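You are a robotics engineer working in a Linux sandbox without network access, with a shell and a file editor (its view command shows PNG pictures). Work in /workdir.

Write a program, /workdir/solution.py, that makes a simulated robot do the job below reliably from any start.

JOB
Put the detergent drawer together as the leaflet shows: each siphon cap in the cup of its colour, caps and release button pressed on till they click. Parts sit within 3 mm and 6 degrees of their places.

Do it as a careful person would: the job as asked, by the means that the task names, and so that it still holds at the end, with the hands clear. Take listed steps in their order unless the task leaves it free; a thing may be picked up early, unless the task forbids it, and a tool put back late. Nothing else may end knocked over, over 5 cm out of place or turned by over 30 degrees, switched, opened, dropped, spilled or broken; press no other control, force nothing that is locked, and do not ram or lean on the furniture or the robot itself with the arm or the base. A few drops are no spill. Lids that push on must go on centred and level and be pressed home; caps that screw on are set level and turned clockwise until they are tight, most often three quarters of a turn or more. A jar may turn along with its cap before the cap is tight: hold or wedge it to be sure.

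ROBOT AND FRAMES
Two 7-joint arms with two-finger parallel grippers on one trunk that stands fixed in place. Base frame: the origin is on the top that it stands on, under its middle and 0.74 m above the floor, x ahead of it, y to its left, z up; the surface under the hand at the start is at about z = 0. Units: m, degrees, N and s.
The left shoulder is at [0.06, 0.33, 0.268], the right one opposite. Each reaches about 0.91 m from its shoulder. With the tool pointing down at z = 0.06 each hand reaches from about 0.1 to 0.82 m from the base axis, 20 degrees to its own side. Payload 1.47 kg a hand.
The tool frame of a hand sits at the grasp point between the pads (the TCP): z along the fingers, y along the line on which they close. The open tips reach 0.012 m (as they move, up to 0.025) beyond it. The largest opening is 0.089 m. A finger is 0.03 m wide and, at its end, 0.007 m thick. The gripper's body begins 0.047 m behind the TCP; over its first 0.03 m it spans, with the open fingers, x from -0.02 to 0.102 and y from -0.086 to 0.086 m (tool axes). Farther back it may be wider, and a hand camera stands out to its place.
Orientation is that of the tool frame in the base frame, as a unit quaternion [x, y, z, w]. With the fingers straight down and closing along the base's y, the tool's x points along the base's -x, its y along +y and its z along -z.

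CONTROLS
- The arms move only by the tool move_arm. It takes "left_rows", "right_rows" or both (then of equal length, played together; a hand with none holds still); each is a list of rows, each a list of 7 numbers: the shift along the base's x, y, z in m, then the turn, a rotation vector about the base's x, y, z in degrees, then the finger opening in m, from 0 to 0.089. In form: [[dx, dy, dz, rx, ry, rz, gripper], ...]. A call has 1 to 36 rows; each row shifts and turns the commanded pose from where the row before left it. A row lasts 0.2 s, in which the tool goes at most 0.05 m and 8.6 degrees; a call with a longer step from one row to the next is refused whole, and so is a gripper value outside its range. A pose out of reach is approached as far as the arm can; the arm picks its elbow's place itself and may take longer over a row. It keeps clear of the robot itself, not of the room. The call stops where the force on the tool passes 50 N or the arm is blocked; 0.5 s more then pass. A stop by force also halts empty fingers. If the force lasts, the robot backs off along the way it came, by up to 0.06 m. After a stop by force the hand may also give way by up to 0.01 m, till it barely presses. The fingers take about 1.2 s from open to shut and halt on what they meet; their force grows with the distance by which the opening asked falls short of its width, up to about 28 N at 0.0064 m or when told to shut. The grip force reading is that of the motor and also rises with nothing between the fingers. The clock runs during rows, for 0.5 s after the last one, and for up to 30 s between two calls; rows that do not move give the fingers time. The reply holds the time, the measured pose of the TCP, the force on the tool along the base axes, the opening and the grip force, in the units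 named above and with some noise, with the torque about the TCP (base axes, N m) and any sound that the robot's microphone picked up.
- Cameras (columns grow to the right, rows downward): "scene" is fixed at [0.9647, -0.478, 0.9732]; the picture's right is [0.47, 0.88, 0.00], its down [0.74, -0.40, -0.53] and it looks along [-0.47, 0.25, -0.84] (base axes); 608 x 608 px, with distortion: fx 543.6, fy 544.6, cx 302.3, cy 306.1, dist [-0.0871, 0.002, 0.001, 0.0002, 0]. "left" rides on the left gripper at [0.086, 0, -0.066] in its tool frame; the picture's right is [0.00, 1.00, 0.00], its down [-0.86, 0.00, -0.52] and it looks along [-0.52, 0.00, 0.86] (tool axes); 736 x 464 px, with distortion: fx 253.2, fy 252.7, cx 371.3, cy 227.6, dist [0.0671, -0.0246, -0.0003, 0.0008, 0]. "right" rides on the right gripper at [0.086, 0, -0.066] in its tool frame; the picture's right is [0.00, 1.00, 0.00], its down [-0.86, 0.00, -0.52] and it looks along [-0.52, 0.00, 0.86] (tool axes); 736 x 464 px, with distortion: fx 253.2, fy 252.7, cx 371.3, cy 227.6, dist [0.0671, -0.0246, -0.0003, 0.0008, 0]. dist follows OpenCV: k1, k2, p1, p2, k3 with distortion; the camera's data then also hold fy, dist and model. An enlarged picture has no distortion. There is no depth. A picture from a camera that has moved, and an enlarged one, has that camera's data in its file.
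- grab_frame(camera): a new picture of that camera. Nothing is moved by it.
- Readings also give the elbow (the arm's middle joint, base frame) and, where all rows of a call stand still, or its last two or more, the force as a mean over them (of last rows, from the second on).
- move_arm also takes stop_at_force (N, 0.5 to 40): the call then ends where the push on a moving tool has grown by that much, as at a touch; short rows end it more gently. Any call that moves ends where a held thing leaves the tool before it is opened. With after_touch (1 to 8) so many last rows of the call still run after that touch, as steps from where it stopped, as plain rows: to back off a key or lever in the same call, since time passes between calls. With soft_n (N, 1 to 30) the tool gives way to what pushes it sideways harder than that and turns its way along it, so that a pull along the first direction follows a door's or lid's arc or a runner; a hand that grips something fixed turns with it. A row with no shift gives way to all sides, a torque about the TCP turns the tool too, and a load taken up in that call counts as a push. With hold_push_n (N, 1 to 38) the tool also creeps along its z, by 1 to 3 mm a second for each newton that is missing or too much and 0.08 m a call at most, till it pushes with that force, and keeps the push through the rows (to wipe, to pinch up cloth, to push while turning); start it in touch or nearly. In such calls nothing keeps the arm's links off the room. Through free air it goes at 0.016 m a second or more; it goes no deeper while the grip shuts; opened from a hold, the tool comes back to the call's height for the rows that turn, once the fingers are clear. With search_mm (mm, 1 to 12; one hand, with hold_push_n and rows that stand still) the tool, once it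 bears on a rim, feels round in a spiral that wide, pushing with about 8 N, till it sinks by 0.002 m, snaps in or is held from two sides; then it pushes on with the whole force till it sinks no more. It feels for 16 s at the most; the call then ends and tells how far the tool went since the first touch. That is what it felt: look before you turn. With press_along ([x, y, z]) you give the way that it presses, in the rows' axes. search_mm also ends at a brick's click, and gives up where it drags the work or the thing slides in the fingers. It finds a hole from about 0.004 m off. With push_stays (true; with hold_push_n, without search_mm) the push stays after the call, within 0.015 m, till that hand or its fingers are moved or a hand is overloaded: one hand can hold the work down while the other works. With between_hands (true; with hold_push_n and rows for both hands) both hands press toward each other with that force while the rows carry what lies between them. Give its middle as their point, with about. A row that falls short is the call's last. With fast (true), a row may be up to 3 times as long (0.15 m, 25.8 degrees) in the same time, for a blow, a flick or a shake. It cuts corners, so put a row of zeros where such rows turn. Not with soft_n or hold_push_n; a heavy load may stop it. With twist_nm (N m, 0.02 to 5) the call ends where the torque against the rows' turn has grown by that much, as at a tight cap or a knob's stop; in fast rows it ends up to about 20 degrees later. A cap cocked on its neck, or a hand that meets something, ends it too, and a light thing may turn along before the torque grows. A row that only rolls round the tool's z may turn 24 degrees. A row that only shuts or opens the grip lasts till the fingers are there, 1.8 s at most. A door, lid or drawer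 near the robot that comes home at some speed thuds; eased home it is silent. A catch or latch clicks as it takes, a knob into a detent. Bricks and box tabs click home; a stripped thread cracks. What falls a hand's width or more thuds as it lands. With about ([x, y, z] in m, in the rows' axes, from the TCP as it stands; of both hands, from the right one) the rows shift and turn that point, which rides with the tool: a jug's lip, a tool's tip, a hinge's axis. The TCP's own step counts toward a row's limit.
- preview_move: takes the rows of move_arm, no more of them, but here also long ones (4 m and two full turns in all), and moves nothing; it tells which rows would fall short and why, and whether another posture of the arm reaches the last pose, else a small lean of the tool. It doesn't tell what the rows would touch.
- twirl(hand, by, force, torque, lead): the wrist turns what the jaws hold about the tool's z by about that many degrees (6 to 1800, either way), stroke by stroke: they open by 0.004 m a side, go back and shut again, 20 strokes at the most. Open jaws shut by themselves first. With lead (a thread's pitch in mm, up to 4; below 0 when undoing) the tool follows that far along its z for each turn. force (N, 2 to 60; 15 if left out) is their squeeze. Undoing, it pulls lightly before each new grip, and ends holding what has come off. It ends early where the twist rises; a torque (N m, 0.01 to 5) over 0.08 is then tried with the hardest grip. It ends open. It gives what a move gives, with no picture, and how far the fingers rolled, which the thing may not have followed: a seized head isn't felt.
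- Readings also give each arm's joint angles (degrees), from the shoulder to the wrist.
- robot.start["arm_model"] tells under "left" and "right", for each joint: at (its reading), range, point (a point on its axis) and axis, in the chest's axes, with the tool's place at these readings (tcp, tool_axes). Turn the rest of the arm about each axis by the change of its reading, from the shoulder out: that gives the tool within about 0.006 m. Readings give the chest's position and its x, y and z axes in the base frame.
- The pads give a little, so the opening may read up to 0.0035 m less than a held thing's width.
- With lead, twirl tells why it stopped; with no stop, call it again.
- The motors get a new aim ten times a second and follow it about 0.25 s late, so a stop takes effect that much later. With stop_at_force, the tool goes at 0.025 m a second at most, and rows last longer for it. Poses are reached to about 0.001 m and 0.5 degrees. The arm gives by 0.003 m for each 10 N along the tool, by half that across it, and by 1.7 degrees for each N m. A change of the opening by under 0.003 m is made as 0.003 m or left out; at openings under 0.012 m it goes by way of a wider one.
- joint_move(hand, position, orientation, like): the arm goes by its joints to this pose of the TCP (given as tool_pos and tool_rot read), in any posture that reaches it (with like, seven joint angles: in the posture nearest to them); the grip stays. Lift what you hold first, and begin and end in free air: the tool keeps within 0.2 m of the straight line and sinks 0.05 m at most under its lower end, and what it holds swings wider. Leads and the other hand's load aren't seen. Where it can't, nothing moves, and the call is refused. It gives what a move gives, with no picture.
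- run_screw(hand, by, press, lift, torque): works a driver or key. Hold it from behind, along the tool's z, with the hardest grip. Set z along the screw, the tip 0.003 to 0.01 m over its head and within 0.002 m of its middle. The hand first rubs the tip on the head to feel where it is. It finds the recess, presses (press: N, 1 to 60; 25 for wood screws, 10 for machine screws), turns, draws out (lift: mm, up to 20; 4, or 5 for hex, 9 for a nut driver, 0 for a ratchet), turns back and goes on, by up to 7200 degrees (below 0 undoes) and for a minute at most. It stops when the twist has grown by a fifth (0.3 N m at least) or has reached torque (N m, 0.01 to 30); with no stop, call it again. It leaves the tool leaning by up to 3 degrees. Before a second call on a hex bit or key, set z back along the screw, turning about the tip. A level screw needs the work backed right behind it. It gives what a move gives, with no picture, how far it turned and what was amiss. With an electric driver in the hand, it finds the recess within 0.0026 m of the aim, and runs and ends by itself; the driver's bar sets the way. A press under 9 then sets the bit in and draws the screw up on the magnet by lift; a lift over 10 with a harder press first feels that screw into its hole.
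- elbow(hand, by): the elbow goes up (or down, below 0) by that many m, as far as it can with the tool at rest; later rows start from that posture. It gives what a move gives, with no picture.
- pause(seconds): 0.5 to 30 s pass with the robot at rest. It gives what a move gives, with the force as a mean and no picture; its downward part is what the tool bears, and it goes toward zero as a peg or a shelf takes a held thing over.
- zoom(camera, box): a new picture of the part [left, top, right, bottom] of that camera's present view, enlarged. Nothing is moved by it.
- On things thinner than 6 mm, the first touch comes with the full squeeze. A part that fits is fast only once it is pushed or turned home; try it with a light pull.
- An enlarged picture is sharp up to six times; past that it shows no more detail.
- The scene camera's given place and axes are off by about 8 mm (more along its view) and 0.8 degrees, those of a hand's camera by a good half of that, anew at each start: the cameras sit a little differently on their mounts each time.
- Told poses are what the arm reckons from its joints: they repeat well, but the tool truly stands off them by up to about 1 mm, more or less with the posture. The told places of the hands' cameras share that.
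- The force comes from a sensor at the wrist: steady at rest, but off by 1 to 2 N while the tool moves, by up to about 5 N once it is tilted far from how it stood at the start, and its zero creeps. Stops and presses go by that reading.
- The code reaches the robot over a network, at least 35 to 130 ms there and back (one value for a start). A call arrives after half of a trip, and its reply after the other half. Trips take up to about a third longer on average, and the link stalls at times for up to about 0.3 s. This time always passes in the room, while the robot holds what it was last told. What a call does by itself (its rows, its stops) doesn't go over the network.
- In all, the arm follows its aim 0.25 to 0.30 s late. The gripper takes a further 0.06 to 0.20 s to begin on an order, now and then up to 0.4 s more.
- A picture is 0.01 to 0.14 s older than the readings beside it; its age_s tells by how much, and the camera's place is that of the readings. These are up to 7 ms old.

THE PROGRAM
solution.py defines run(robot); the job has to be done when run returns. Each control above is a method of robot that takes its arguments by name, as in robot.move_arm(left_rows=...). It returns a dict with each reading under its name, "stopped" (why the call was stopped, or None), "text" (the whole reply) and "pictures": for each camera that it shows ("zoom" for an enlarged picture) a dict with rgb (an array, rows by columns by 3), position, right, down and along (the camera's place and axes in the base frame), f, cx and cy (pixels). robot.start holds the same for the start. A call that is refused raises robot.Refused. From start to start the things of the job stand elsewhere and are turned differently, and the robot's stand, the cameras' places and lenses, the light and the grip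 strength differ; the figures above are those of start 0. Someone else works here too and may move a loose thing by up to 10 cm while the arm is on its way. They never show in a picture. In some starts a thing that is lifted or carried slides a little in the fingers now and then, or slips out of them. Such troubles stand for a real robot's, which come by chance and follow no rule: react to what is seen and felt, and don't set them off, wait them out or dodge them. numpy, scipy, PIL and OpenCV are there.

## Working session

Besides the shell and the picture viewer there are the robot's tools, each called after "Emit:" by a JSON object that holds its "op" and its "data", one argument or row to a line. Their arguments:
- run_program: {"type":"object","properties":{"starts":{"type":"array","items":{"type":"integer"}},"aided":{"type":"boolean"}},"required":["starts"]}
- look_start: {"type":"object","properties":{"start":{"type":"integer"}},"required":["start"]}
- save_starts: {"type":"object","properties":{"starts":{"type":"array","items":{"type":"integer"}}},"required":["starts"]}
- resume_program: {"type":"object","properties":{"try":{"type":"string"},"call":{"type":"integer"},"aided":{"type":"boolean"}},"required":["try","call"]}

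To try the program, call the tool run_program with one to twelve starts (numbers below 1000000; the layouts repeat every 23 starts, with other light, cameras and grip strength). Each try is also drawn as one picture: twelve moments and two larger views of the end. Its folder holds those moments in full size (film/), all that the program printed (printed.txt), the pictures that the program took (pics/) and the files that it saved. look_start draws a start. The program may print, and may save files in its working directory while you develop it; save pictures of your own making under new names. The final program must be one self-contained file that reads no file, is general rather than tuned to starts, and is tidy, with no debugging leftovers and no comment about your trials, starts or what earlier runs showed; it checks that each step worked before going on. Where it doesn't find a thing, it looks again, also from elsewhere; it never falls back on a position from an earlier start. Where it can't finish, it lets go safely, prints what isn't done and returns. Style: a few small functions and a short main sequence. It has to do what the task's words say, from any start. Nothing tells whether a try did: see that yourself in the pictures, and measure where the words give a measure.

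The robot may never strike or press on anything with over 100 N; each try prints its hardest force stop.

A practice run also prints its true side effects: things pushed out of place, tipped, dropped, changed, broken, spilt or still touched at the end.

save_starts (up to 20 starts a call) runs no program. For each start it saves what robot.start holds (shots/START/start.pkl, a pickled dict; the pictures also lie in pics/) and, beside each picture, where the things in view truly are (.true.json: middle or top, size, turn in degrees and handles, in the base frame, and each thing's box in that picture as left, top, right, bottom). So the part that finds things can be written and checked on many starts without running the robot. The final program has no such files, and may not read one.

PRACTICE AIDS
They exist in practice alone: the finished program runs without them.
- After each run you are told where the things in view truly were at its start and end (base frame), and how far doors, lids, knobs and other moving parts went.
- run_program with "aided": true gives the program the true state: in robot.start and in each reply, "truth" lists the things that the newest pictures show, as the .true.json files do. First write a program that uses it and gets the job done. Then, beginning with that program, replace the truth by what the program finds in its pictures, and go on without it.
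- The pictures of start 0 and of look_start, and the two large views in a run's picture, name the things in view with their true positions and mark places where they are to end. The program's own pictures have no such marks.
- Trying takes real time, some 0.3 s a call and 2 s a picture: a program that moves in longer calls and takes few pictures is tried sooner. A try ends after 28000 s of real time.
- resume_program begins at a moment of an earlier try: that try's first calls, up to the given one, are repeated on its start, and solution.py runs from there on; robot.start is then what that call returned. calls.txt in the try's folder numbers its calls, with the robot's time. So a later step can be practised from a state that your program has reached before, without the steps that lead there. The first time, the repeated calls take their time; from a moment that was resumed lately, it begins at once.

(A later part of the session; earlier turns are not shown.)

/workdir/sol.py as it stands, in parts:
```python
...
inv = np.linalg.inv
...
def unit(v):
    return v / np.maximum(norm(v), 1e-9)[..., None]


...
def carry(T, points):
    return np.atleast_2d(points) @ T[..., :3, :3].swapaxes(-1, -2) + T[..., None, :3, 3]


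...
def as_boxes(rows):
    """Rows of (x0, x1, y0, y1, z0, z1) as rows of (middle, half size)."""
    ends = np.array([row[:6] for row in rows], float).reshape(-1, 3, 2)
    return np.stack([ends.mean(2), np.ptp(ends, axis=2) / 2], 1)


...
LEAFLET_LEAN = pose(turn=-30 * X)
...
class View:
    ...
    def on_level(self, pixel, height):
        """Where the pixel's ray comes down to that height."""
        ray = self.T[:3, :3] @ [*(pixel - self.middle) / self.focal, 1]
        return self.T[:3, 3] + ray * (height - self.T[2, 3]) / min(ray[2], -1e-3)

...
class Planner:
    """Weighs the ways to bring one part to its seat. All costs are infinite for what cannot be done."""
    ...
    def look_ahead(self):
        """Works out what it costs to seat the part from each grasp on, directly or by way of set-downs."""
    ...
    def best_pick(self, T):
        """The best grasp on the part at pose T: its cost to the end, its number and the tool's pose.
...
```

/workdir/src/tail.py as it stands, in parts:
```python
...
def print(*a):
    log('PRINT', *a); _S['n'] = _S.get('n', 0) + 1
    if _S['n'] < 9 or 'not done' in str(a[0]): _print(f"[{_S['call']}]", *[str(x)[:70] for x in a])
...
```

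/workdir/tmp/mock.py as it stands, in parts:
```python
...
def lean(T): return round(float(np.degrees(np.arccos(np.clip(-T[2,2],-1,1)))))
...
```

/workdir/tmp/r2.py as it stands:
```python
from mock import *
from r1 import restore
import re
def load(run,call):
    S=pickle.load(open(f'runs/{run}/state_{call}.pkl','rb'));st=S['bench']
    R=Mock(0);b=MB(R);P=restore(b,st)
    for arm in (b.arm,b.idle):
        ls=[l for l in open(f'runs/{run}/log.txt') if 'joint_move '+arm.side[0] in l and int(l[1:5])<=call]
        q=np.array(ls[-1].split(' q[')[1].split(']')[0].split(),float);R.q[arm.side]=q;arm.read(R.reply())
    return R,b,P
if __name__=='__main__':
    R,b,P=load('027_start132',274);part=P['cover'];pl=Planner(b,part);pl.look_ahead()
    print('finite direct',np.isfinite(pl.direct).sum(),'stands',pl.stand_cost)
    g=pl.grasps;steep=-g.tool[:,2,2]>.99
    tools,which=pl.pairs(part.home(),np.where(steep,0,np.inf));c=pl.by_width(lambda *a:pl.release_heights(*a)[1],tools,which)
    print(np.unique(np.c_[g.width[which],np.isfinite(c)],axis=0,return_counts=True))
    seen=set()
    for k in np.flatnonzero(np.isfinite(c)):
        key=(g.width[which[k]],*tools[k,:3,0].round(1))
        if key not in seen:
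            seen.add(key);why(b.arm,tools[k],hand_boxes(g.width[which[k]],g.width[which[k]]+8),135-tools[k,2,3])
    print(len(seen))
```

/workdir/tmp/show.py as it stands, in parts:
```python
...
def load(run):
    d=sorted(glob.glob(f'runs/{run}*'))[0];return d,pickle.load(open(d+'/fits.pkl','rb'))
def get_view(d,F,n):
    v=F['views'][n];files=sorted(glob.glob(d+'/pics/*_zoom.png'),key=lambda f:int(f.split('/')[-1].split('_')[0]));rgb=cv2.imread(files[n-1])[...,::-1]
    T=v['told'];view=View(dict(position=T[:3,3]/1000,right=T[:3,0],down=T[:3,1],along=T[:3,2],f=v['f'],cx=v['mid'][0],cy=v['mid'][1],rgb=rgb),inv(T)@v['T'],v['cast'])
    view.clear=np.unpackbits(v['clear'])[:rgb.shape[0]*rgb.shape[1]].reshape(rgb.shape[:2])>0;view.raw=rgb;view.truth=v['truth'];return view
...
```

View /workdir/tmp/v.png

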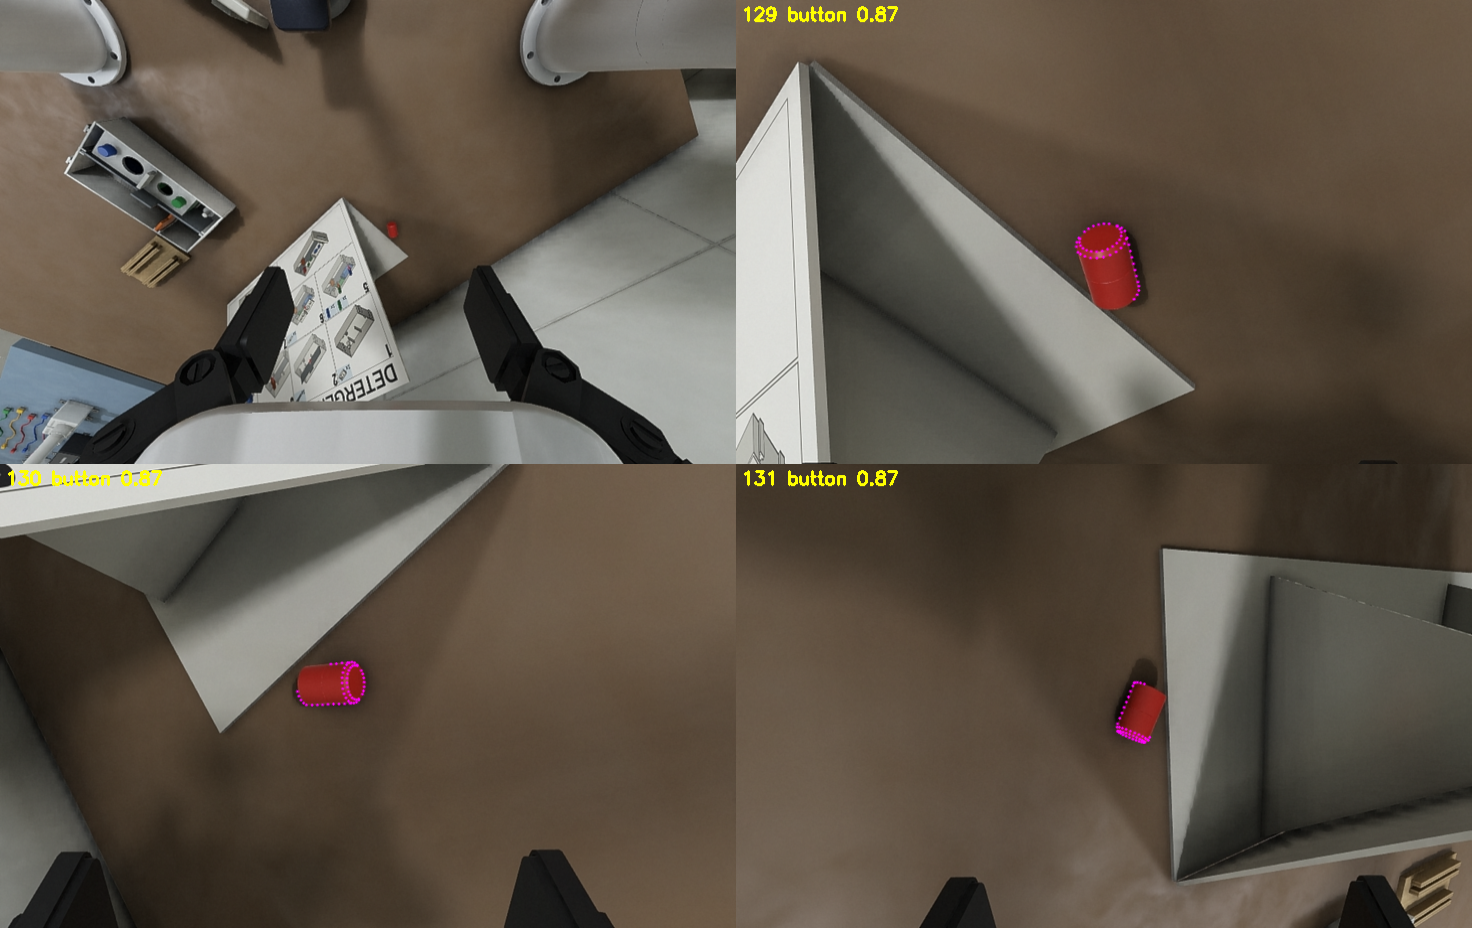

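```bash
cd /workdir && grep -n "LEAFLET" src/*.py && sed -n 1,150p src/a_base.py
```

```text
src/c_vision.py:14:LEAFLET_LEAN = pose(turn=-30 * X)
src/c_vision.py:15:LEAFLET = as_boxes([(-210, 210, 0, 150, 0, 305)])
src/c_vision.py:131:    points = np.vstack([carry(LEAFLET_LEAN, np.array(face + beside)), before])
src/d_scene.py:135:        self.arm.room = self.idle.room = [(self.leaflet @ LEAFLET_LEAN, LEAFLET), (frame, walls)]
src/d_scene.py:142:        found = fit([view], board, self.leaflet @ LEAFLET_LEAN, spread, self.others(None))
src/d_scene.py:144:            self.leaflet = found.T @ inv(LEAFLET_LEAN)
"""Puts the detergent drawer together as its leaflet shows. Lengths are in mm, angles in degrees.

Each part is found by fitting a model of its edges to the hand camera's pictures. A grasp is planned that suits
both where the part lies and where it belongs, with a set-down between if need be. The part is lined up in the
hand against the drawer, lowered by feel, and checked by sight.
"""
import contextlib
import itertools
import time
from collections import namedtuple

import cv2
import numpy as np
from scipy.optimize import least_squares
from scipy.spatial import ConvexHull
from scipy.spatial.transform import Rotation

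# ---------------------------------------------------------------- geometry

X, Y, Z = np.eye(3)
CORNERS = np.array(list(itertools.product((-1, 1), repeat=3)))
inv = np.linalg.inv
chance = np.random.default_rng(0)


class Setback(Exception):
    """A step did not work."""


class NoWay(Setback):
    """The arm finds no way to a posture."""


class OutOfReach(Setback):
    """The working arm does not reach a part where it lies."""


def persist(step, tries=3):
    """Does a step again after a setback, till the tries are used up."""
    for _ in range(tries - 1):
        try:
            return step()
        except Setback as setback:
            print(setback)
    return step()


def norm(v):
    return np.sqrt((v * v).sum(-1))


def unit(v):
    return v / np.maximum(norm(v), 1e-9)[..., None]


def pose(place=(0, 0, 0), turn=(0, 0, 0)):
    """4 x 4 matrices from places and rotation vectors."""
    place, turn = np.broadcast_arrays(np.asarray(place, float), np.asarray(turn, float))
    T = np.zeros(place.shape[:-1] + (4, 4))
    T[..., :3, :3] = Rotation.from_rotvec(np.radians(turn).reshape(-1, 3)).as_matrix().reshape(place.shape + (3,))
    T[..., :3, 3], T[..., 3, 3] = place, 1
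    return T


def spins(step, axis=Z):
    return pose(turn=np.arange(0, 360, step)[:, None] * axis)


def raised(T, height):
    return pose(np.multiply.outer(height, Z)) @ T


def carry(T, points):
    return np.atleast_2d(points) @ T[..., :3, :3].swapaxes(-1, -2) + T[..., None, :3, 3]


def difference(A, B):
    """The shift and the turn, in the base's axes, that take pose A to pose B."""
    R = B[..., :3, :3] @ A[..., :3, :3].swapaxes(-1, -2)
    turn = np.degrees(Rotation.from_matrix(R.reshape(-1, 3, 3)).as_rotvec()).reshape(R.shape[:-1])
    return B[..., :3, 3] - A[..., :3, 3], turn


def heading_of(T):
    return np.degrees(np.arctan2(T[1, 0], T[0, 0]))


def moved(T, shift, turn, about):
    """Pose T turned about a point and shifted, in the base's axes."""
    return pose(about + shift, turn) @ pose(-about) @ T


def as_boxes(rows):
    """Rows of (x0, x1, y0, y1, z0, z1) as rows of (middle, half size)."""
    ends = np.array([row[:6] for row in rows], float).reshape(-1, 3, 2)
    return np.stack([ends.mean(2), np.ptp(ends, axis=2) / 2], 1)


def corners(boxes):
    return (boxes[:, :1] + boxes[:, 1:] * CORNERS).reshape(-1, 3)


def bounds(points):
    return as_boxes([np.c_[points.min(0), points.max(0)].ravel()])


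def lowest(T, boxes):
    return carry(T, corners(boxes))[..., 2].min(-1)


def box_gap(boxes, T, others):
    """How far the boxes, placed by each pose T, stay from the other boxes at least."""
    own = T[:, :3, :3].swapaxes(1, 2)
    crossed = unit(np.cross(own[:, :, None], np.eye(3)).reshape(-1, 9, 3) + 1e-6)
    axes = np.concatenate([own, np.broadcast_to(np.eye(3), own.shape), crossed], 1).swapaxes(1, 2)
    apart = abs((carry(T, boxes[:, 0]) @ axes)[:, :, None] - (others[:, 0] @ axes)[:, None])
    reach = (boxes[:, 1] @ abs(own @ axes))[:, :, None] + (others[:, 1] @ abs(axes))[:, None]
    return (apart - reach).max(3).min((1, 2))


def ball_gap(points, radii, boxes):
    """How far each set of balls stays from the boxes."""
    return np.min([(norm(np.maximum(abs(points - middle) - half, 0)) - radii).min(-1) for middle, half in boxes], 0)


def hidden(points, eye, boxes):
    """Which points have one of the boxes between them and the eye."""
    slope = 1 / (eye - points + 1e-9)[:, None]
    middle, half = (boxes[:, 0] - points[:, None]) * slope, (boxes[:, 1] - .45) * abs(slope)
    enter, leave = (middle - half).max(2), (middle + half).min(2)
    return (enter < leave) & (leave > 0) & (enter < 1)


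# ---------------------------------------------------------------- the things

def box_edges(boxes, bevels):
    """Points along the boxes' edges, as rows of (point, stretch of edge, normal, normal, radius, box number)."""
    for number, ((middle, half), bevel) in enumerate(zip(boxes, bevels)):
        for axis, i, j in itertools.product(range(3), (-1, 1), (-1, 1)):
            along, u, v = np.roll(np.eye(3), -axis, 0)
            count = int(np.clip(half[axis] / 2, 1, 25))
            for t in (np.arange(count) + .5) / count * 2 - 1:
                point = middle + (half - bevel) * (t * along + i * u + j * v)
                beside = point + (bevel + .4 * np.array([[1, -1], [-1, 1], [1, 1]])) @ [i * u, j * v]
                if not (abs(beside[:, None] - boxes[:, 0]) < boxes[:, 1]).all(2).any():
                    yield [*point, *along * 2 * half / count, *i * u, *j * v, bevel, number]


def round_edges(x, y, outline):
    """The same for the rims and flanks of a turned shape, whose outline is a list of (radius, z)."""
```

```bash
cd /workdir && cat tmp/slips.py; for r in 030 031 032 036; do python3 tmp/slips.py $r; done 2>&1 | cut -c1-200; sed -n 150,348p src/a_base.py
```

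```text
import glob,re,sys
for pat in sys.argv[1:]:
  for f in sorted(glob.glob(f'runs/{pat}*/log.txt')):
    run=f.split('/')[1];L=open(f).read().split('\n');phase='';t0=0
    for k,l in enumerate(L):
        m=re.match(r'\[ *(\d+) +(\d+) +\d+\] +(.*)',l)
        if not m: continue
        c,t,s=int(m[1]),int(m[2]),m[3]
        if re.match('PICK_UP|INSERT|LINE_UP|LOWER|SET_DOWN|PRESS',s): phase=s.split()[0]
        if 'n1 d[0. 0. 0.]' in s and ' o0.0' in s and phase=='PICK_UP': t0=t;c0=c
        if s.startswith('PRINT') and ('slipped' in s or 'left the tool' in s):
            last=next(x for x in L[k::-1] if '-> p' in x);p=re.search(r'-> p \[(.*?)\]',last)[1]
            un=next((x for x in L[k:] if 'UNEARTH' in x),'');u=re.search(r'(q\S+ e\S+) c\[(.*?)\].*?(ERR\[.*?\])?( yaw\S+ tilt\d+)?$',un)
            print(run[:3]+run[9:],c,s[6:16],phase,f'{t-t0}s {c-c0}calls',last.split(']')[1].split()[0],'p',p,'|',u and (u[1],u[2],u[4]))
030200 174 blue cap:  PICK_UP 2s 1calls move_arm p 275.4 297.5 141.5 | ('q0.92 e372', '267.  285.1   7.9', ' yaw-45.0 tilt90')
030202 180 blue cap:  INSERT 4s 3calls joint_move p  397.6 -496.4  172.3 | ('q0.92 e343', ' 355.6 -510.3   21.8', ' yaw0.0 tilt0')
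030206 257 green cap: SET_DOWN 11s 3calls joint_move p 356.3  60.4 193.6 | ('q0.94 e387', '352.6  77.8   8.2', ' yaw94.0 tilt90')
030206 274 green cap: PICK_UP 2s 1calls move_arm p 364.5  77.9 116.4 | ('q0.39 e-15', '313.4 229.9  11.8', ' yaw-58.0 tilt90')
030206 354 cover: it  INSERT 6s 3calls joint_move p 374.5 336.5 120.2 | ('q0.87 e1388', '371.9 337.8  45.1', ' yaw-40.0 tilt0')
030206 375 button: it SET_DOWN 13s 4calls joint_move p 477.2 573.5 130.  | ('q0.00 e-1000', '645.7 559.7   9.1', ' yaw-74.0 tilt180')
030206 475 front: it  PICK_UP 2s 1calls move_arm p 647.2 479.5 122.1 | ('q0.89 e1293', '701.  456.8  28.4', ' yaw67.0 tilt0')
030211 407 front: it  SET_DOWN 14s 6calls move_arm p 179.  204.1 146.8 | ('q0.93 e1620', '156.6 257.1  10.7', ' yaw-75.0 tilt80')
031214 254 green cap: SET_DOWN 7s 4calls joint_move p 193.4 191.2 142.3 | ('q0.91 e382', '162.1 205.7   7.6', ' yaw-45.0 tilt90')
031214 272 green cap: SET_DOWN 10s 3calls joint_move p 137.2  81.6 182.8 | ('q0.92 e124', '13.4 78.7  7.8', ' yaw-147.0 tilt90')
031214 365 cover: it  INSERT 4s 4calls joint_move p 512.4 348.5 119.6 | ('q0.86 e1655', '514.5 342.    9.5', ' yaw52.0 tilt0')
031216 379 front: it  PICK_UP 2s 1calls move_arm p 150.1  51.9 166.9 | ('q0.97 e1959', '161.2   6.   11. ', ' yaw22.0 tilt80')
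031216 416 front: it  SET_DOWN 8s 3calls joint_move p  557.1 -456.8  166.5 | ('q0.98 e2018', ' 486.3 -502.9   10.9', ' yaw-98.0 tilt80')
031218 290 cover: it  PICK_UP 2s 1calls move_arm p 222.1 123.  117.5 | ('q0.93 e1801', '229.7 122.5   9.9', ' yaw-117.0 tilt0')
031219 99 blue cup:  INSERT 4s 3calls joint_move p  511.3 -265.6  132.5 | ('q0.93 e1091', ' 534.6 -224.6   44.5', ' yaw-125.0 tilt52')
031219 333 button: it SET_DOWN 9s 3calls joint_move p  411.7 -453.8  119.  | ('q0.92 e304', ' 408.9 -459.4    8.7', ' yaw10.0 tilt90')
031219 370 button: it SET_DOWN 9s 3calls joint_move p  504.  -504.3  152.1 | ('q0.91 e145', ' 380.3 -454.     9.2', ' yaw-155.0 tilt90')
031220 165 green cup: PICK_UP 1s 1calls move_arm p  666.4 -510.8   97.7 | ('q0.97 e1227', ' 662.1 -510.6   15.9', ' yaw167.0 tilt0')
031220 224 blue cap:  PICK_UP 2s 1calls move_arm p  377.9 -560.4   79.8 | ('q0.93 e382', ' 371.4 -579.5    8.2', ' yaw-27.0 tilt90')
031221 136 green cup: INSERT 7s 8calls joint_move p  660.6 -309.4  355.6 | ('q0.93 e1193', ' 634.2 -394.4   15.1', ' yaw75.0 tilt0')
031222 386 front: it  PICK_UP 2s 1calls move_arm p 509.3 525.  155.4 | ('q0.95 e1930', '531.9 526.6  10.4', ' yaw-176.0 tilt80')
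031222 402 front: it  PICK_UP 2s 1calls move_arm p 532.2 564.  138.  | ('q0.97 e1972', '534.  535.4  10.4', ' yaw165.0 tilt80')
031222 421 front: it  SET_DOWN 7s 3calls joint_move p 515.6 557.4 217.5 | ('q0.97 e2001', '525.5 532.2  10.5', ' yaw83.0 tilt80')
031222 459 front: it  INSERT 4s 3calls joint_move p 458.8 503.6 159.1 | ('q0.88 e1277', '438.6 526.2  28.6', ' yaw68.0 tilt0')
032230 222 green cap: SET_DOWN 10s 4calls joint_move p 316.6 -84.1 143.3 | ('q0.93 e398', ' 318.3 -172.     8. ', ' yaw149.0 tilt90')
032231 384 button: it SET_DOWN 6s 3calls joint_move p 312.  -70.3 136.  | ('q0.96 e159', '184.1  -0.6   8.5', ' yaw91.0 tilt90')
032235 177 blue cap:  SET_DOWN 15s 7calls move_arm p 244.   14.5 105.6 | ('q0.91 e384', '186.1  12.6   7.7', ' yaw-79.0 tilt90')
032235 389 front: it  PICK_UP 1s 1calls move_arm p 143.8 -88.6 134.5 | ('q0.87 e1279', '125.9 -99.9  12.5', ' yaw27.0 tilt90')
032236 130 blue cup:  INSERT 6s 5calls joint_move p 477.3  14.9 299.2 | ('q0.00 e-1000', '556.  131.1  15.9', ' yaw7.0 tilt0')
032237 97 blue cup:  PICK_UP 2s 1calls move_arm p 112.9 149.8 117.3 | ('q0.96 e1394', ' 97.9 138.4  15.9', ' yaw34.0 tilt0')
032237 133 blue cup:  INSERT 4s 3calls joint_move p 317.   37.6 185.5 | ('q0.94 e1472', '276.  -53.7  16. ', ' yaw89.0 tilt0')
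032237 223 blue cap:  PICK_UP 2s 1calls move_arm p 373.8 207.6 120.5 | ('q0.95 e403', '374.2 238.1   7.6', ' yaw178.0 tilt90')
036246 93 blue cup:  PICK_UP 2s 1calls move_arm p 207.  253.8 137.8 | ('q0.98 e1480', '192.8 219.6  15.6', ' yaw38.0 tilt0')
036246 130 blue cup:  INSERT 6s 4calls joint_move p  169.3 -142.9  132.5 | ('q0.99 e1501', ' 160.8 -159.6   15.8', ' yaw82.0 tilt0')
036248 316 cover: it  INSERT 11s 9calls joint_move p  284.8 -283.4  122.9 | ('q0.87 e1532', ' 334.4 -264.6   61.9', ' yaw30.0 tilt12')
036248 372 button: it SET_DOWN 12s 5calls joint_move p 213.7  53.4 131.2 | ('q0.66 e19', '364.7  97.5   7.8', ' yaw101.0 tilt90')
036249 229 green cap: SET_DOWN 10s 5calls move_arm p  152.2 -148.2   69.6 | ('q0.91 e361', ' 166.6 -161.6    7.4', ' yaw-89.0 tilt90')
036249 317 cover: it  INSERT 5s 3calls joint_move p 390.8 265.6 122.  | ('q0.50 e7', '362.7 216.7  43.1', ' yaw130.0 tilt0')
036249 436 front: it  INSERT 4s 3calls joint_move p 603.5 276.2 245.1 | ('q0.98 e2076', '592.6 293.6  10. ', ' yaw120.0 tilt80')
    """The same for the rims and flanks of a turned shape, whose outline is a list of (radius, z)."""
    steps = unit(np.diff(outline, axis=0))
    for (radius, z), before, after in zip(outline[1:], steps, steps[1:]):
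        if before[0] * after[1] > before[1] * after[0]:
            for out in spins(15)[:, :3, 0]:
                yield [*[x, y, z] + radius * out, *np.cross(Z, out) * radius / 3, *before[1] * out - before[0] * Z,
                       *after[1] * out - after[0] * Z, 0, -1]
    for (radius, low), (upper, high) in zip(outline, outline[1:]):
        if radius == upper:
            for z, i, j in itertools.product(np.arange(low + 1.5, high, 3), (-1, 1), (-1, 1)):
                yield [x, y, z, *3 * Z, *i * X, *j * Y, radius, -2]


class Thing:
    """A shape of bevelled boxes and turned pieces.

    T is its pose when last seen, and its riders move with it. A thing that is astray may lie in any way. Up to the
    height sunk it may be hidden by a holder that has not been found yet.
    """

    def __init__(self, name, colour, boxes=(), rounds=(), symmetry=360):
        self.name, self.colour = name, colour
        self.T, self.known, self.astray, self.riders, self.sunk = None, False, False, [], -np.inf
        self.twins = spins(symmetry)
        shafts = [(x, y, r, low, top) for x, y, outline in rounds
                  for (r, low), (upper, _), (_, top) in zip(outline, outline[1:], outline[2:])
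                  if r == upper and top > low]
        self.boxes, self.cores = (as_boxes([*boxes, *[(x - k * r, x + k * r, y - k * r, y + k * r, low, top)
                                                      for x, y, r, low, top in shafts]]) for k in (1, .7))
        self.solids = [corners(box[None]) for box in self.boxes[:len(boxes)]]
        self.solids += [np.vstack([r * spins(30)[:, :3, 0] + [x, y, z] for z in ends]) for x, y, r, *ends in shafts]
        self.edges = np.array([*box_edges(self.boxes[:len(boxes)], [box[6] for box in boxes]),
                               *[row for shape in rounds for row in round_edges(*shape)]])
        self.outer = bounds(corners(self.boxes))
        self.middle, self.radius = self.outer[0, 0], norm(self.outer[0, 1])
        self.weight = np.average(self.boxes[:, 0], 0, self.boxes[:, 1].prod(1))
        self.rests = self.stable_rests()

    def stable_rests(self):
        """The different poses in which the thing can stay on a table, upright first."""
        planes = ConvexHull(corners(self.boxes)).equations
        rests = []
        for *down, offset in sorted(planes.tolist(), key=lambda plane: (round(plane[2], 3), plane[0])):
            rest = pose(-offset * Z, np.degrees(Rotation.align_vectors([-Z], [down])[0].as_rotvec()))
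            height = carry(rest, self.weight)[0, 2]
            foot = self.weight + height * (np.array(down) + .13 * spins(45)[:, :3, 0] @ rest[:3, :3])
            known = any((self.twins[:, :3, :3] @ down @ -other[2, :3]).max() > .999 for other in rests)
            if (foot @ planes[:, :3].T + planes[:, 3]).max() < .01 and not known:
                rests.append(rest)
        return rests

    def centre(self, T=None):
        return carry(self.T if T is None else T, self.middle)[..., 0, :]

    def spot(self):
        """The place to look at for the thing, if it now rests on the table."""
        return self.centre() * [1, 1, 0] + 18 * Z

    def seen_at(self, T):
        for rider in self.riders:
            rider.T = T @ inv(self.T) @ rider.T
        self.T, self.known = T, True

    def twin(self, T, near):
        """Of the poses that are the same as T by symmetry, the one most like near."""
        options = T @ self.twins
        return options[(options[:, :3, :3] * near[:3, :3]).sum((1, 2)).argmax()]

    def flips(self, T):
        """Pose T, and the thing turned end for end in that place."""
        turns = [0 * Z, 180 * X, 180 * Y, 180 * Z][:4 if len(self.twins) == 1 else 2]
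        return T @ pose(self.middle, turns) @ pose(-self.middle)

    def apart(self, A, B):
        """How far the thing's corners lie apart in two poses."""
        return norm(carry(A - self.twin(B, A), corners(self.outer))).max()

    def edges_facing(self, eyes, rows=slice(None)):
        """For eyes in the thing's frame: its edge points, their normals, which are outline, and which face the eye."""
        points, tangents, first, second = self.edges[rows, :12].reshape(-1, 4, 3).swapaxes(0, 1)
        radius, number = self.edges[rows, 12:].T
        rays = unit(points - eyes)
        facing = (first * rays).sum(-1), (second * rays).sum(-1)
        outline = facing[0] * facing[1] < 0
        across = unit(np.cross(tangents, rays))
        across *= np.sign((across * (first + second)).sum(-1))[..., None]
        normals = np.where(outline[..., None], across, unit(first + second))
        crease = (np.maximum(*facing) < -.1) & (number > -2) & (radius < 2)
        return points + radius[:, None] * normals, normals, outline, outline | crease

    def edges_seen(self, T, eye):
        """At pose T: the edge points that show from the eye, their tangents and normals, and which are outline."""
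        eye = carry(inv(T), eye)[0]
        points, normals, outline, shown = self.edges_facing(eye)
        foreign = self.edges[:, 13:] != np.arange(len(self.cores))
        shown &= ~(hidden(points + .2 * normals, eye, self.cores) & foreign).any(1)
        R = T[:3, :3].T
        return carry(T, points[shown]), self.edges[shown, 3:6] @ R, normals[shown] @ R, outline[shown]


class Part(Thing):
    """A thing to be fitted.

    seat is its place in the frame of its host, entry how high over the seat it first meets the host, and drop how
    high over the seat it may be let go. Each handle is a closing axis, a box by which the part can be held, and a cost.
    """

    def __init__(self, name, colour, host, seat, entry, drop, handles, clicks=False, **shape):
        super().__init__(name, colour, **shape)
        self.host, self.seat, self.entry, self.drop = host, seat, entry, drop
        self.handles, self.clicks = handles, clicks
        self.stands = list(self.rests)

    def home(self):
        return self.host.T @ self.seat

    def falls(self):
        """The ways in which the part stays balanced or topples when let go at a tilt, as poses from first to last."""
        for frame in pose(turn=[0 * Z, 90 * Z, 90 * Y]):
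            turns = pose(turn=np.arange(-180, 540)[:, None] * X) @ frame @ pose(-self.weight)
            heights = -lowest(turns, self.boxes)
            rolled = pose(np.c_[0 * heights, -np.radians(heights.cumsum()), heights]) @ turns
            crests = np.flatnonzero(np.diff(np.sign(np.diff(heights))) < 0) + 1
            for start in range(180, 540, 15):
                before, after = crests[crests <= start].max(), crests[crests > start].min()
                end = before + heights[before:after].argmin()
                if end == start or before + 8 < start < after - 8:
                    yield rolled[np.linspace(start, end, 6).astype(int)]


def tray(x, y, height, floor):
    return [(-x, 3 - x, -y, y, 0, height, .5), (x - 3, x, -y, y, 0, height, .5),
            (3 - x, x - 3, -y, 3 - y, 0, height, .5), (3 - x, x - 3, y - 3, y, 0, height, .5),
            (3 - x, x - 3, 3 - y, y - 3, 0, floor, .5)]


def post(radius, low, high):
    return [(radius, low), (radius, high - 1), (radius - 1, high)]


def make_drawer():
    boxes = tray(100, 60, 46, 4) + [(x - 1.5, x + 1.5, 9, 57, 4, 16, .5) for x in (54, -6, -90)]
    for s in (-1, 1):
        boxes += [(91 * end, 97 * end, 2.4 * s, 5.4 * s, 4, 46, .5) for end in (-1, 1)]
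        boxes += [(40 + 2.4 * s, 40 + 5.4 * s, -57, -51, 4, 46, .5), (40 + 2.4 * s, 40 + 5.4 * s, -51, -8, 4, 14, .5),
                  (-104, -100, 36 * s - 3, 36 * s + 3, 0, 42, .5), (-107, -104, 36 * s - 7, 36 * s + 7, 0, 42, .5)]
    drawer = Thing('drawer', 'white', boxes, [(76, 31, post(9, 4, 26) + post(4, 26, 38) + [(0, 38)])])
    del drawer.rests[1:]
    return drawer


def make_block():
    rails = [(-60, 60, y + 2.4 * s, y + 9 * s, 8, 20, .5) for y in (-22, 22) for s in (-1, 1)]
    return Thing('block', 'table', [(-75, 75, -36, 36, 0, 8, .5), *rails], symmetry=180)


def make_plate(name, colour, drawer, seat, x, height, tab, top):
    boxes = [(-x, x, -2, 2, 0, height, .5), (-tab, tab, -2, 2, height, top, .5)]
    handles = [(0, boxes[1], 0), (1, (-tab, tab, -2, 2, 0, top), 4), (2, (-tab, tab, -2, 2, 0, top), 3)]
    handles += [(0, boxes[0], 2)] if x < 40 else []
    part = Part(name, colour, drawer, seat, 42, 12, handles, boxes=boxes, symmetry=180)
    part.rests.insert(0, pose(8 * Z))
    return part


def make_cup(name, colour, drawer, seat, x, stem):
    handles = [(0, (s * x, s * (x - 3), -16, 16, 14, 32), 0) for s in (-1, 1)]
    handles += [(1, (stem - 4, stem + 4, -4, 4, 8, 25), 0)]
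    handles += [(axis, (-x, x, -26.5, 26.5, 0, 32), 1) for axis in (0, 1)]
    shape = dict(boxes=tray(x, 26.5, 32, 3), rounds=[(stem, 0, post(4, 3, 26) + [(0, 26)])])
    return Part(name, colour, drawer, seat, 56, 9, handles, **shape)


def make_cap(name, colour, host, seat, radius, length, entry):
    outline = [(4.3, 3), (4.3, .9), (5.2, 0), (radius, 0), (radius, length - 1.5), (radius - 1.5, length), (0, length)]
    handles = [(1, (-4, 4, -radius, radius, length - 20, length - 1.5), 0), (1, (-4, 4, -radius, radius, 0, 20), 3),
               (2, (-6, 6, -6, 6, 0, length), 4)]
    return Part(name, colour, host, seat, entry, 9, handles, clicks=True, rounds=[(0, 0, outline)], symmetry=1)


def make_cover(drawer):
    boxes = [(-70, 70, -26.5, 26.5, 0, 4, 0), (1, 7, -18, 18, 4, 18, 1.3)]
    holes = [(x, 0, [(r + 1, 4), (r, 4), (r, 0), (r + 1, 0)])
             for x, r in ((-54, 8.7), (-22, 14.8), (28, 11.8), (55, 8.7))]
    handles = [(0, boxes[1], 0), (1, boxes[1], 3)] + [(1, (x - 20, x + 20, -26.5, 26.5, 0, 4), 3) for x in (-50, 0, 50)]
    return Part('cover', 'white', drawer, pose([-18, 29.5, 36]), 24, 6, handles, boxes=boxes, rounds=holes)


def make_front(drawer):
    boxes = [(-12, 0, -70, 70, 0, 58, 2.5), (-19, -12, -40, 40, 42, 50, 1)]
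    for y in (-36, 36):
        boxes += [(0, 7, y + 3.6 * s, y + 10.4 * s, 0, 42, 0) for s in (-1, 1)]
        boxes += [(0, 7, y - 10.4, y + 10.4, 42, 45, 0)]
    handles = [(0, (-19, 0, -16, 16, 42, 50), 0)] + [(0, (-12, 0, y - 16, y + 16, 40, 56), 0) for y in (-52, 0, 52)]
    handles += [(1, boxes[1], 2), (2, (-10, -2, -16, 16, 0, 58), 2)]
    handles += [(1, (0, 7, y - 10.4, y + 10.4, 15, 45), 2) for y in (-36, 36)]
    return Part('front', 'white', drawer, pose([-107.4, 0, .5]), 46, 8, handles, boxes=boxes)
```

```bash
cd /workdir && cat tmp/show.py; sed -n 1,135p src/c_vision.py
```

```text
# show.py RUN pic[,pic...] : fits of these pictures, drawn over them
from common import *
def load(run):
    d=sorted(glob.glob(f'runs/{run}*'))[0];return d,pickle.load(open(d+'/fits.pkl','rb'))
def get_view(d,F,n):
    v=F['views'][n];files=sorted(glob.glob(d+'/pics/*_zoom.png'),key=lambda f:int(f.split('/')[-1].split('_')[0]));rgb=cv2.imread(files[n-1])[...,::-1]
    T=v['told'];view=View(dict(position=T[:3,3]/1000,right=T[:3,0],down=T[:3,1],along=T[:3,2],f=v['f'],cx=v['mid'][0],cy=v['mid'][1],rgb=rgb),inv(T)@v['T'],v['cast'])
    view.clear=np.unpackbits(v['clear'])[:rgb.shape[0]*rgb.shape[1]].reshape(rgb.shape[:2])>0;view.raw=rgb;view.truth=v['truth'];return view
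def context(f,P):
    for n,T in f['others'].items(): P[n].T=T
    t=P[f['name']];t.T=f['own'];t.riders=[P[r] for r in f['riders']];return t,[P[n] for n in f['others']]
if __name__=='__main__':
    d,F=load(sys.argv[1]);P=allparts();ims=[]
    for n in map(int,sys.argv[2].split(',')):
        if n not in F['views']: ims.append(cv2.imread(sorted(glob.glob(d+'/pics/*_zoom.png'),key=lambda f:int(f.split('/')[-1].split('_')[0]))[n-1])[...,::-1]);continue
        v=get_view(d,F,n);im=np.ascontiguousarray(v.raw.copy());best={}
        if len(sys.argv)>3: im[~v.clear]=im[~v.clear]//2+np.array([40,0,40],'u1')
        for f in F['fits']:
            if f['pic']==n and f['name'] in P and (f['name'] not in best or f['out'][2]>best[f['name']]['out'][2]): best[f['name']]=f
        for k,(name,f) in enumerate(best.items()):
            t,o=context(f,P);overlay(v,t,f['out'][0],im,[(255,0,255),(255,255,0),(0,255,255)][k%3],o);cv2.putText(im,f"{n} {name} {f['out'][1]:.2f}",(5,20+20*k),0,.6,(255,255,0),2)
        ims.append(im)
    ims=[cv2.resize(np.ascontiguousarray(i),(736,464)) for i in ims]+[np.zeros((464,736,3),'u1')]*(len(ims)%2 if len(ims)>1 else 0)
    cv2.imwrite('tmp/v.png',(np.vstack([np.hstack(ims[k:k+2]) for k in range(0,len(ims),2)]))[...,::-1])


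# ---------------------------------------------------------------- seeing

# Colours are the logarithms of red and blue over green. HUES gives each strong colour's hue and least saturation.
TABLE_TINT, BROWN, ASIDE = np.array([[.19, -.22], [2.25, -2.6], [.76, .65]])
HUES = {'blue': (137, .3), 'green': (-142, .35), 'red': (-2, .6), 'orange': (-63, .75)}
# How far a pose may be off, in shift and turn.
UNMOVED, ON_TABLE = np.array([[.8, .8, .4, .2, .2, .5], [5, 5, .5, .3, .3, 6]])
SNUG, LOOSE, ASKEW = np.array([[.7, .7, .3, .4, .4, .7], [2, 2, 5, 4, 4, 3], [5, 5, 8, 12, 12, 8]])
GRIPPED, SLID = np.array([[1, .7, .4, 1, 2, 1], [1, .7, 3, 1, 2, 1]])
SHIFTED, SWUNG = np.array([[5, 1.5, 6, 3, 10, 3], [10, 2, 10, 4, 25, 4]])
SEEN, EVIDENT = .62, 90
LEAFLET_LEAN = pose(turn=-30 * X)
LEAFLET = as_boxes([(-210, 210, 0, 150, 0, 305)])
Fit = namedtuple('Fit', 'T quality evidence')


class View:
    """An undistorted picture with its camera's pose. Its colours are taken relative to the table's."""

    def __init__(self, picture, mount, cast):
        self.told = pose(1000 * np.asarray(picture['position']))
        self.told[:3, :3] = np.transpose([picture['right'], picture['down'], picture['along']])
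        self.T = self.told @ mount
        self.focal, self.middle = picture['f'], np.array([picture['cx'], picture['cy']])
        self.rgb = cv2.GaussianBlur(picture['rgb'].astype('f4'), (0, 0), .8)
        self.size = np.array(self.rgb.shape[1::-1])
        self.chroma = np.log((self.rgb[..., ::2] + 4) / (self.rgb[..., 1:2] + 4))
        self.cast, self.colours = cast, {}
        self.clear = np.ones(self.size[::-1], bool)

    def leave_out(self, solids, within=np.inf):
        self.clear &= ~self.outline(solids, within)

    def project(self, points):
        local = carry(inv(self.T), points)
        return self.focal * local[..., :2] / np.maximum(local[..., 2:], 5) + self.middle

    def on_level(self, pixel, height):
        """Where the pixel's ray comes down to that height."""
        ray = self.T[:3, :3] @ [*(pixel - self.middle) / self.focal, 1]
        return self.T[:3, 3] + ray * (height - self.T[2, 3]) / min(ray[2], -1e-3)

    def scale(self, point):
        return self.focal / max(5, carry(inv(self.T), point)[0, 2])

    def sample(self, image, pixels):
        """The image's values at the pixels; 0 beyond its border."""
        x, y = np.moveaxis(np.clip(np.rint(pixels), 0, self.size - 1).astype(int), -1, 0)
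        return image[y, x] * (abs(pixels - self.size / 2) < self.size / 2 - 2).all(-1)

    def outline(self, solids, within=np.inf):
        """The pixels that are covered by those convex solids that begin within a distance."""
        mask = np.zeros(self.size[::-1], 'u1')
        for points in solids:
            depths = carry(inv(self.T), points)[:, 2:] - 15
            ahead = depths[:, 0] > 0
            if ahead.any() and depths.min() < within - 15:
                shares = (depths[ahead] / (depths[ahead] - depths[~ahead].T))[..., None]
                cuts = points[ahead, None] * (1 - shares) + points[~ahead] * shares
                pixels = self.project(np.vstack([points[ahead], *cuts]))
                cv2.fillConvexPoly(mask, cv2.convexHull(pixels.astype('i4')), 1)
        return mask > 0

    def shows(self, colour):
        """How far each pixel has a colour, from 0 to 1."""
        if colour not in self.colours:
            chroma, lit = np.float32(self.chroma - self.cast), self.rgb.max(2)
            if colour == 'table':
                share = (lit > 30) & (abs(chroma @ BROWN - 1.2) < .55) & (abs(chroma @ ASIDE) < .065)
            elif colour == 'white':
                grey = (lit > 50) & (chroma @ BROWN > -.9) & (abs(chroma @ ASIDE) < .12)
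                share = np.clip(1.25 - chroma @ BROWN / .7, 0, 1) * grey
            else:
                hue, least = HUES[colour]
                along = chroma @ pose(turn=hue * Z)[:2, 0]
                share = (lit > 25) & (along > least) & (along > .88 * norm(chroma))
            self.colours[colour] = np.float32(share)
        return self.colours[colour]

    def spots(self, colour):
        """The places of the patches of a colour, each with a vote that grows with the bare table round it."""
        _, labels, stats, middles = cv2.connectedComponentsWithStats(np.uint8((self.shows(colour) > .5) & self.clear))
        for label in np.flatnonzero(stats[1:, 4] > 12) + 1:
            place = self.on_level(middles[label], 18)
            area = stats[label, 4] / self.scale(place) ** 2
            if (700 if colour == 'white' else 80) < area < 40000 and norm(place[:2]) < 1150:
                near, far = (cv2.dilate(np.uint8(labels == label), np.ones((k, k))) for k in (7, 13))
                border = (far > near) & self.clear
                yield [*place, .1 + self.shows('table')[border].sum() / (border.sum() + 20)]


def colour_cast(views):
    """A camera's colour cast, from the table's brown in its views."""
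    chroma = np.vstack([view.chroma[view.clear & (view.rgb[..., 1] > 40)][::11] for view in views])
    chroma = chroma[(abs(chroma @ ASIDE) < .12) & (abs(chroma @ BROWN - 1.2) < 1)]
    brown = chroma[np.argsort(chroma @ BROWN)][int(.7 * len(chroma)):int(.95 * len(chroma))].mean(0)
    for _ in range(3):
        brown = np.average(chroma, 0, np.exp(-(norm(chroma - brown) / .05) ** 2) + 1e-12)
    return brown - TABLE_TINT


def likely_spots(views, colour):
    """The places where the views show patches of a colour, with their votes, the likeliest first."""
    spots = np.array([spot for view in views for spot in view.spots(colour)]).reshape(-1, 4)
    while len(spots):
        near = norm(spots[:, None, :2] - spots[:, :2]) < 40
        group = near[(near @ spots[:, 3]).argmax()]
        yield np.average(spots[group, :3], 0, spots[group, 3]), spots[group, 3].sum()
        spots = spots[~group]


def anneal(score, first, scatters, count=500):
    """Looks for the best-scoring row: keeps the best few and scatters new ones round them, ever more narrowly."""
    rows = first
    for stage, scatter in enumerate(scatters):
        best = rows[np.argsort(-score(rows, stage))[:25]]
        parents = best[chance.integers(len(best), size=count)]
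        rows = np.vstack([best, parents + chance.normal(size=(count, len(scatter))) @ scatter])
    return rows[score(rows, len(scatters)).argmax()]


def find_leaflet(views):
    """The pose of the leaflet's foot: where a leaning white board with bare table round it fits all views."""
    along, up = np.linspace(-190, 190, 7), np.array([20, 70, 130])
    face = [(x, 0, z) for x in along for z in (6, 18, 110, 200, 280)]
    face += [(s * x, 0, z) for s in (-1, 1) for x in (206, 196) for z in up]
    beside = [(s * x, 0, z) for s in (-1, 1) for x in (215, 228) for z in up]
    before = [(x, y, 0) for x in along for y in (-5, -16)]
    points = np.vstack([carry(LEAFLET_LEAN, np.array(face + beside)), before])
    weights = np.r_[np.ones(len(face)), np.full(len(beside), -2), np.full(len(before), -1.5)]
    signs = [(view.shows('white') - view.shows('table')) * view.clear for view in views]

    def score(rows, stage):
```

```bash
cd /workdir && cat > tmp/lf.py <<'EOF'
from show import *
d,F=load('036_start248')
st=pickle.load(open('runs/036_start248/state_357.pkl','rb'))['bench']['bench'];L=st['leaflet'];print(L)
def tri(obs):
    A=[];b=[]
    for n,px in obs:
        v=get_view(d,F,n);ray=unit(v.T[:3,:3]@[*(np.array(px)-v.middle)/v.focal,1]);M=np.eye(3)-np.outer(ray,ray);A.append(M);b.append(M@v.T[:3,3])
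    p=np.linalg.lstsq(np.vstack(A),np.concatenate(b),rcond=None)[0];return carry(inv(L),p)[0]
print('rear corner top',tri([(129,(458,385)),(130,(220,731-464)),(131,(1163-736,548-464))]))
print('front corner',tri([(129,(813-736,62)),(131,(1176-736,882-464))]))
print('strut rear foot',tri([(129,(1057-736,434)),(130,(164,600-464)),(131,(1272-736,576-464))]))
v=get_view(d,F,131)
for px in [(1276,845),(1270,700),(1472,635),(1472,572)]: print(px,carry(inv(L),v.on_level(np.array(px)-[736,464],3)))
print('button',carry(inv(L),np.array([366.2,102.2,8.2])))
EOF
python3 tmp/lf.py
```

```text
[[   0.68    0.73    0.    439.37]
 [  -0.73    0.68   -0.   -144.39]
 [  -0.     -0.      1.      0.06]
 [   0.      0.      0.      1.  ]]
rear corner top [-206.96  192.77    2.09]
front corner [-211.01    4.67    7.53]
strut rear foot [-125.96  181.65    5.25]
(1276, 845) [[-105.12   -8.11    2.84]]
(1270, 700) [[-119.93  106.33    2.9 ]]
(1472, 635) [[206.5  132.86   3.21]]
(1472, 572) [[176.75 192.71   3.22]]
button [[-229.98  115.21    8.01]]
```

```bash
cd /workdir && cat > tmp/lf2.py <<'EOF'
from r2 import *
import time as tm
R,b,P=load('036_start248',357);part=P['button']
def lying(c,axis):
    z=unit(np.array(axis,float));x=np.cross(Z,z);T=np.eye(4);T[:3,:3]=np.c_[x,np.cross(z,x),z];T[:3,3]=np.array(c)-z*part.middle[2];return T
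T=lying([366.2,102.2,8.6],[-.98,-.19,0]);part.T=T
print('table',b.table)
old=list(b.arm.room)
for name,room in (('old',old),('exact',[(b.leaflet@LEAFLET_LEAN,as_boxes([(-210,210,0,8,0,305),(-130,130,0,150,0,305)])),(b.leaflet,as_boxes([(-207,207,0,190,-20,-2)])),old[1]]),('noleaf',old[1:]),('nowall',old[:1])):
  for arm in 'rl':
    b.arm.room=b.idle.room=room
    pl=Planner(b,part);pl.look_ahead();t=tm.time();c,n,tool=pl.best_pick(T)
    print(name,b.arm.side,c,pl.roomy,round(tm.time()-t,1),None if tool is None else (lean(tool),pl.grasps.width[n],carry(inv(b.leaflet),tool[:3,3]).round(),(inv(b.leaflet)@tool)[:3,:3].round(2).T.tolist()))
    b.arm,b.idle=b.idle,b.arm
EOF
python3 tmp/lf2.py
```

```text
table (array([[   0.7 ,    0.71,    0.  ,  441.04],
       [  -0.71,    0.7 ,    0.  , -151.  ],
       [   0.  ,    0.  ,    1.  ,    0.  ],
       [   0.  ,    0.  ,    0.  ,    1.  ]]), array([[[ 16., -70.,   0.],
        [712., 420.,   0.]]]))
old right inf True 1.2 None
old left inf False 0.0 None
exact right 28.53769051993727 True 0.5 (45, np.float64(26.0), array([[-234.,  117.,   30.]]), [[-0.6, 0.38, -0.71], [0.53, 0.85, 0.0], [0.6, -0.38, -0.71]])
exact left inf False 0.0 None
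noleaf right 18.68035425141213 True 0.2 (45, np.float64(18.0), array([[-239.,  100.,   32.]]), [[0.38, 0.6, 0.71], [0.85, -0.53, 0.0], [0.38, 0.6, -0.71]])
noleaf left inf False 0.0 None
nowall right inf True 0.6 None
nowall left inf False 0.0 None
```

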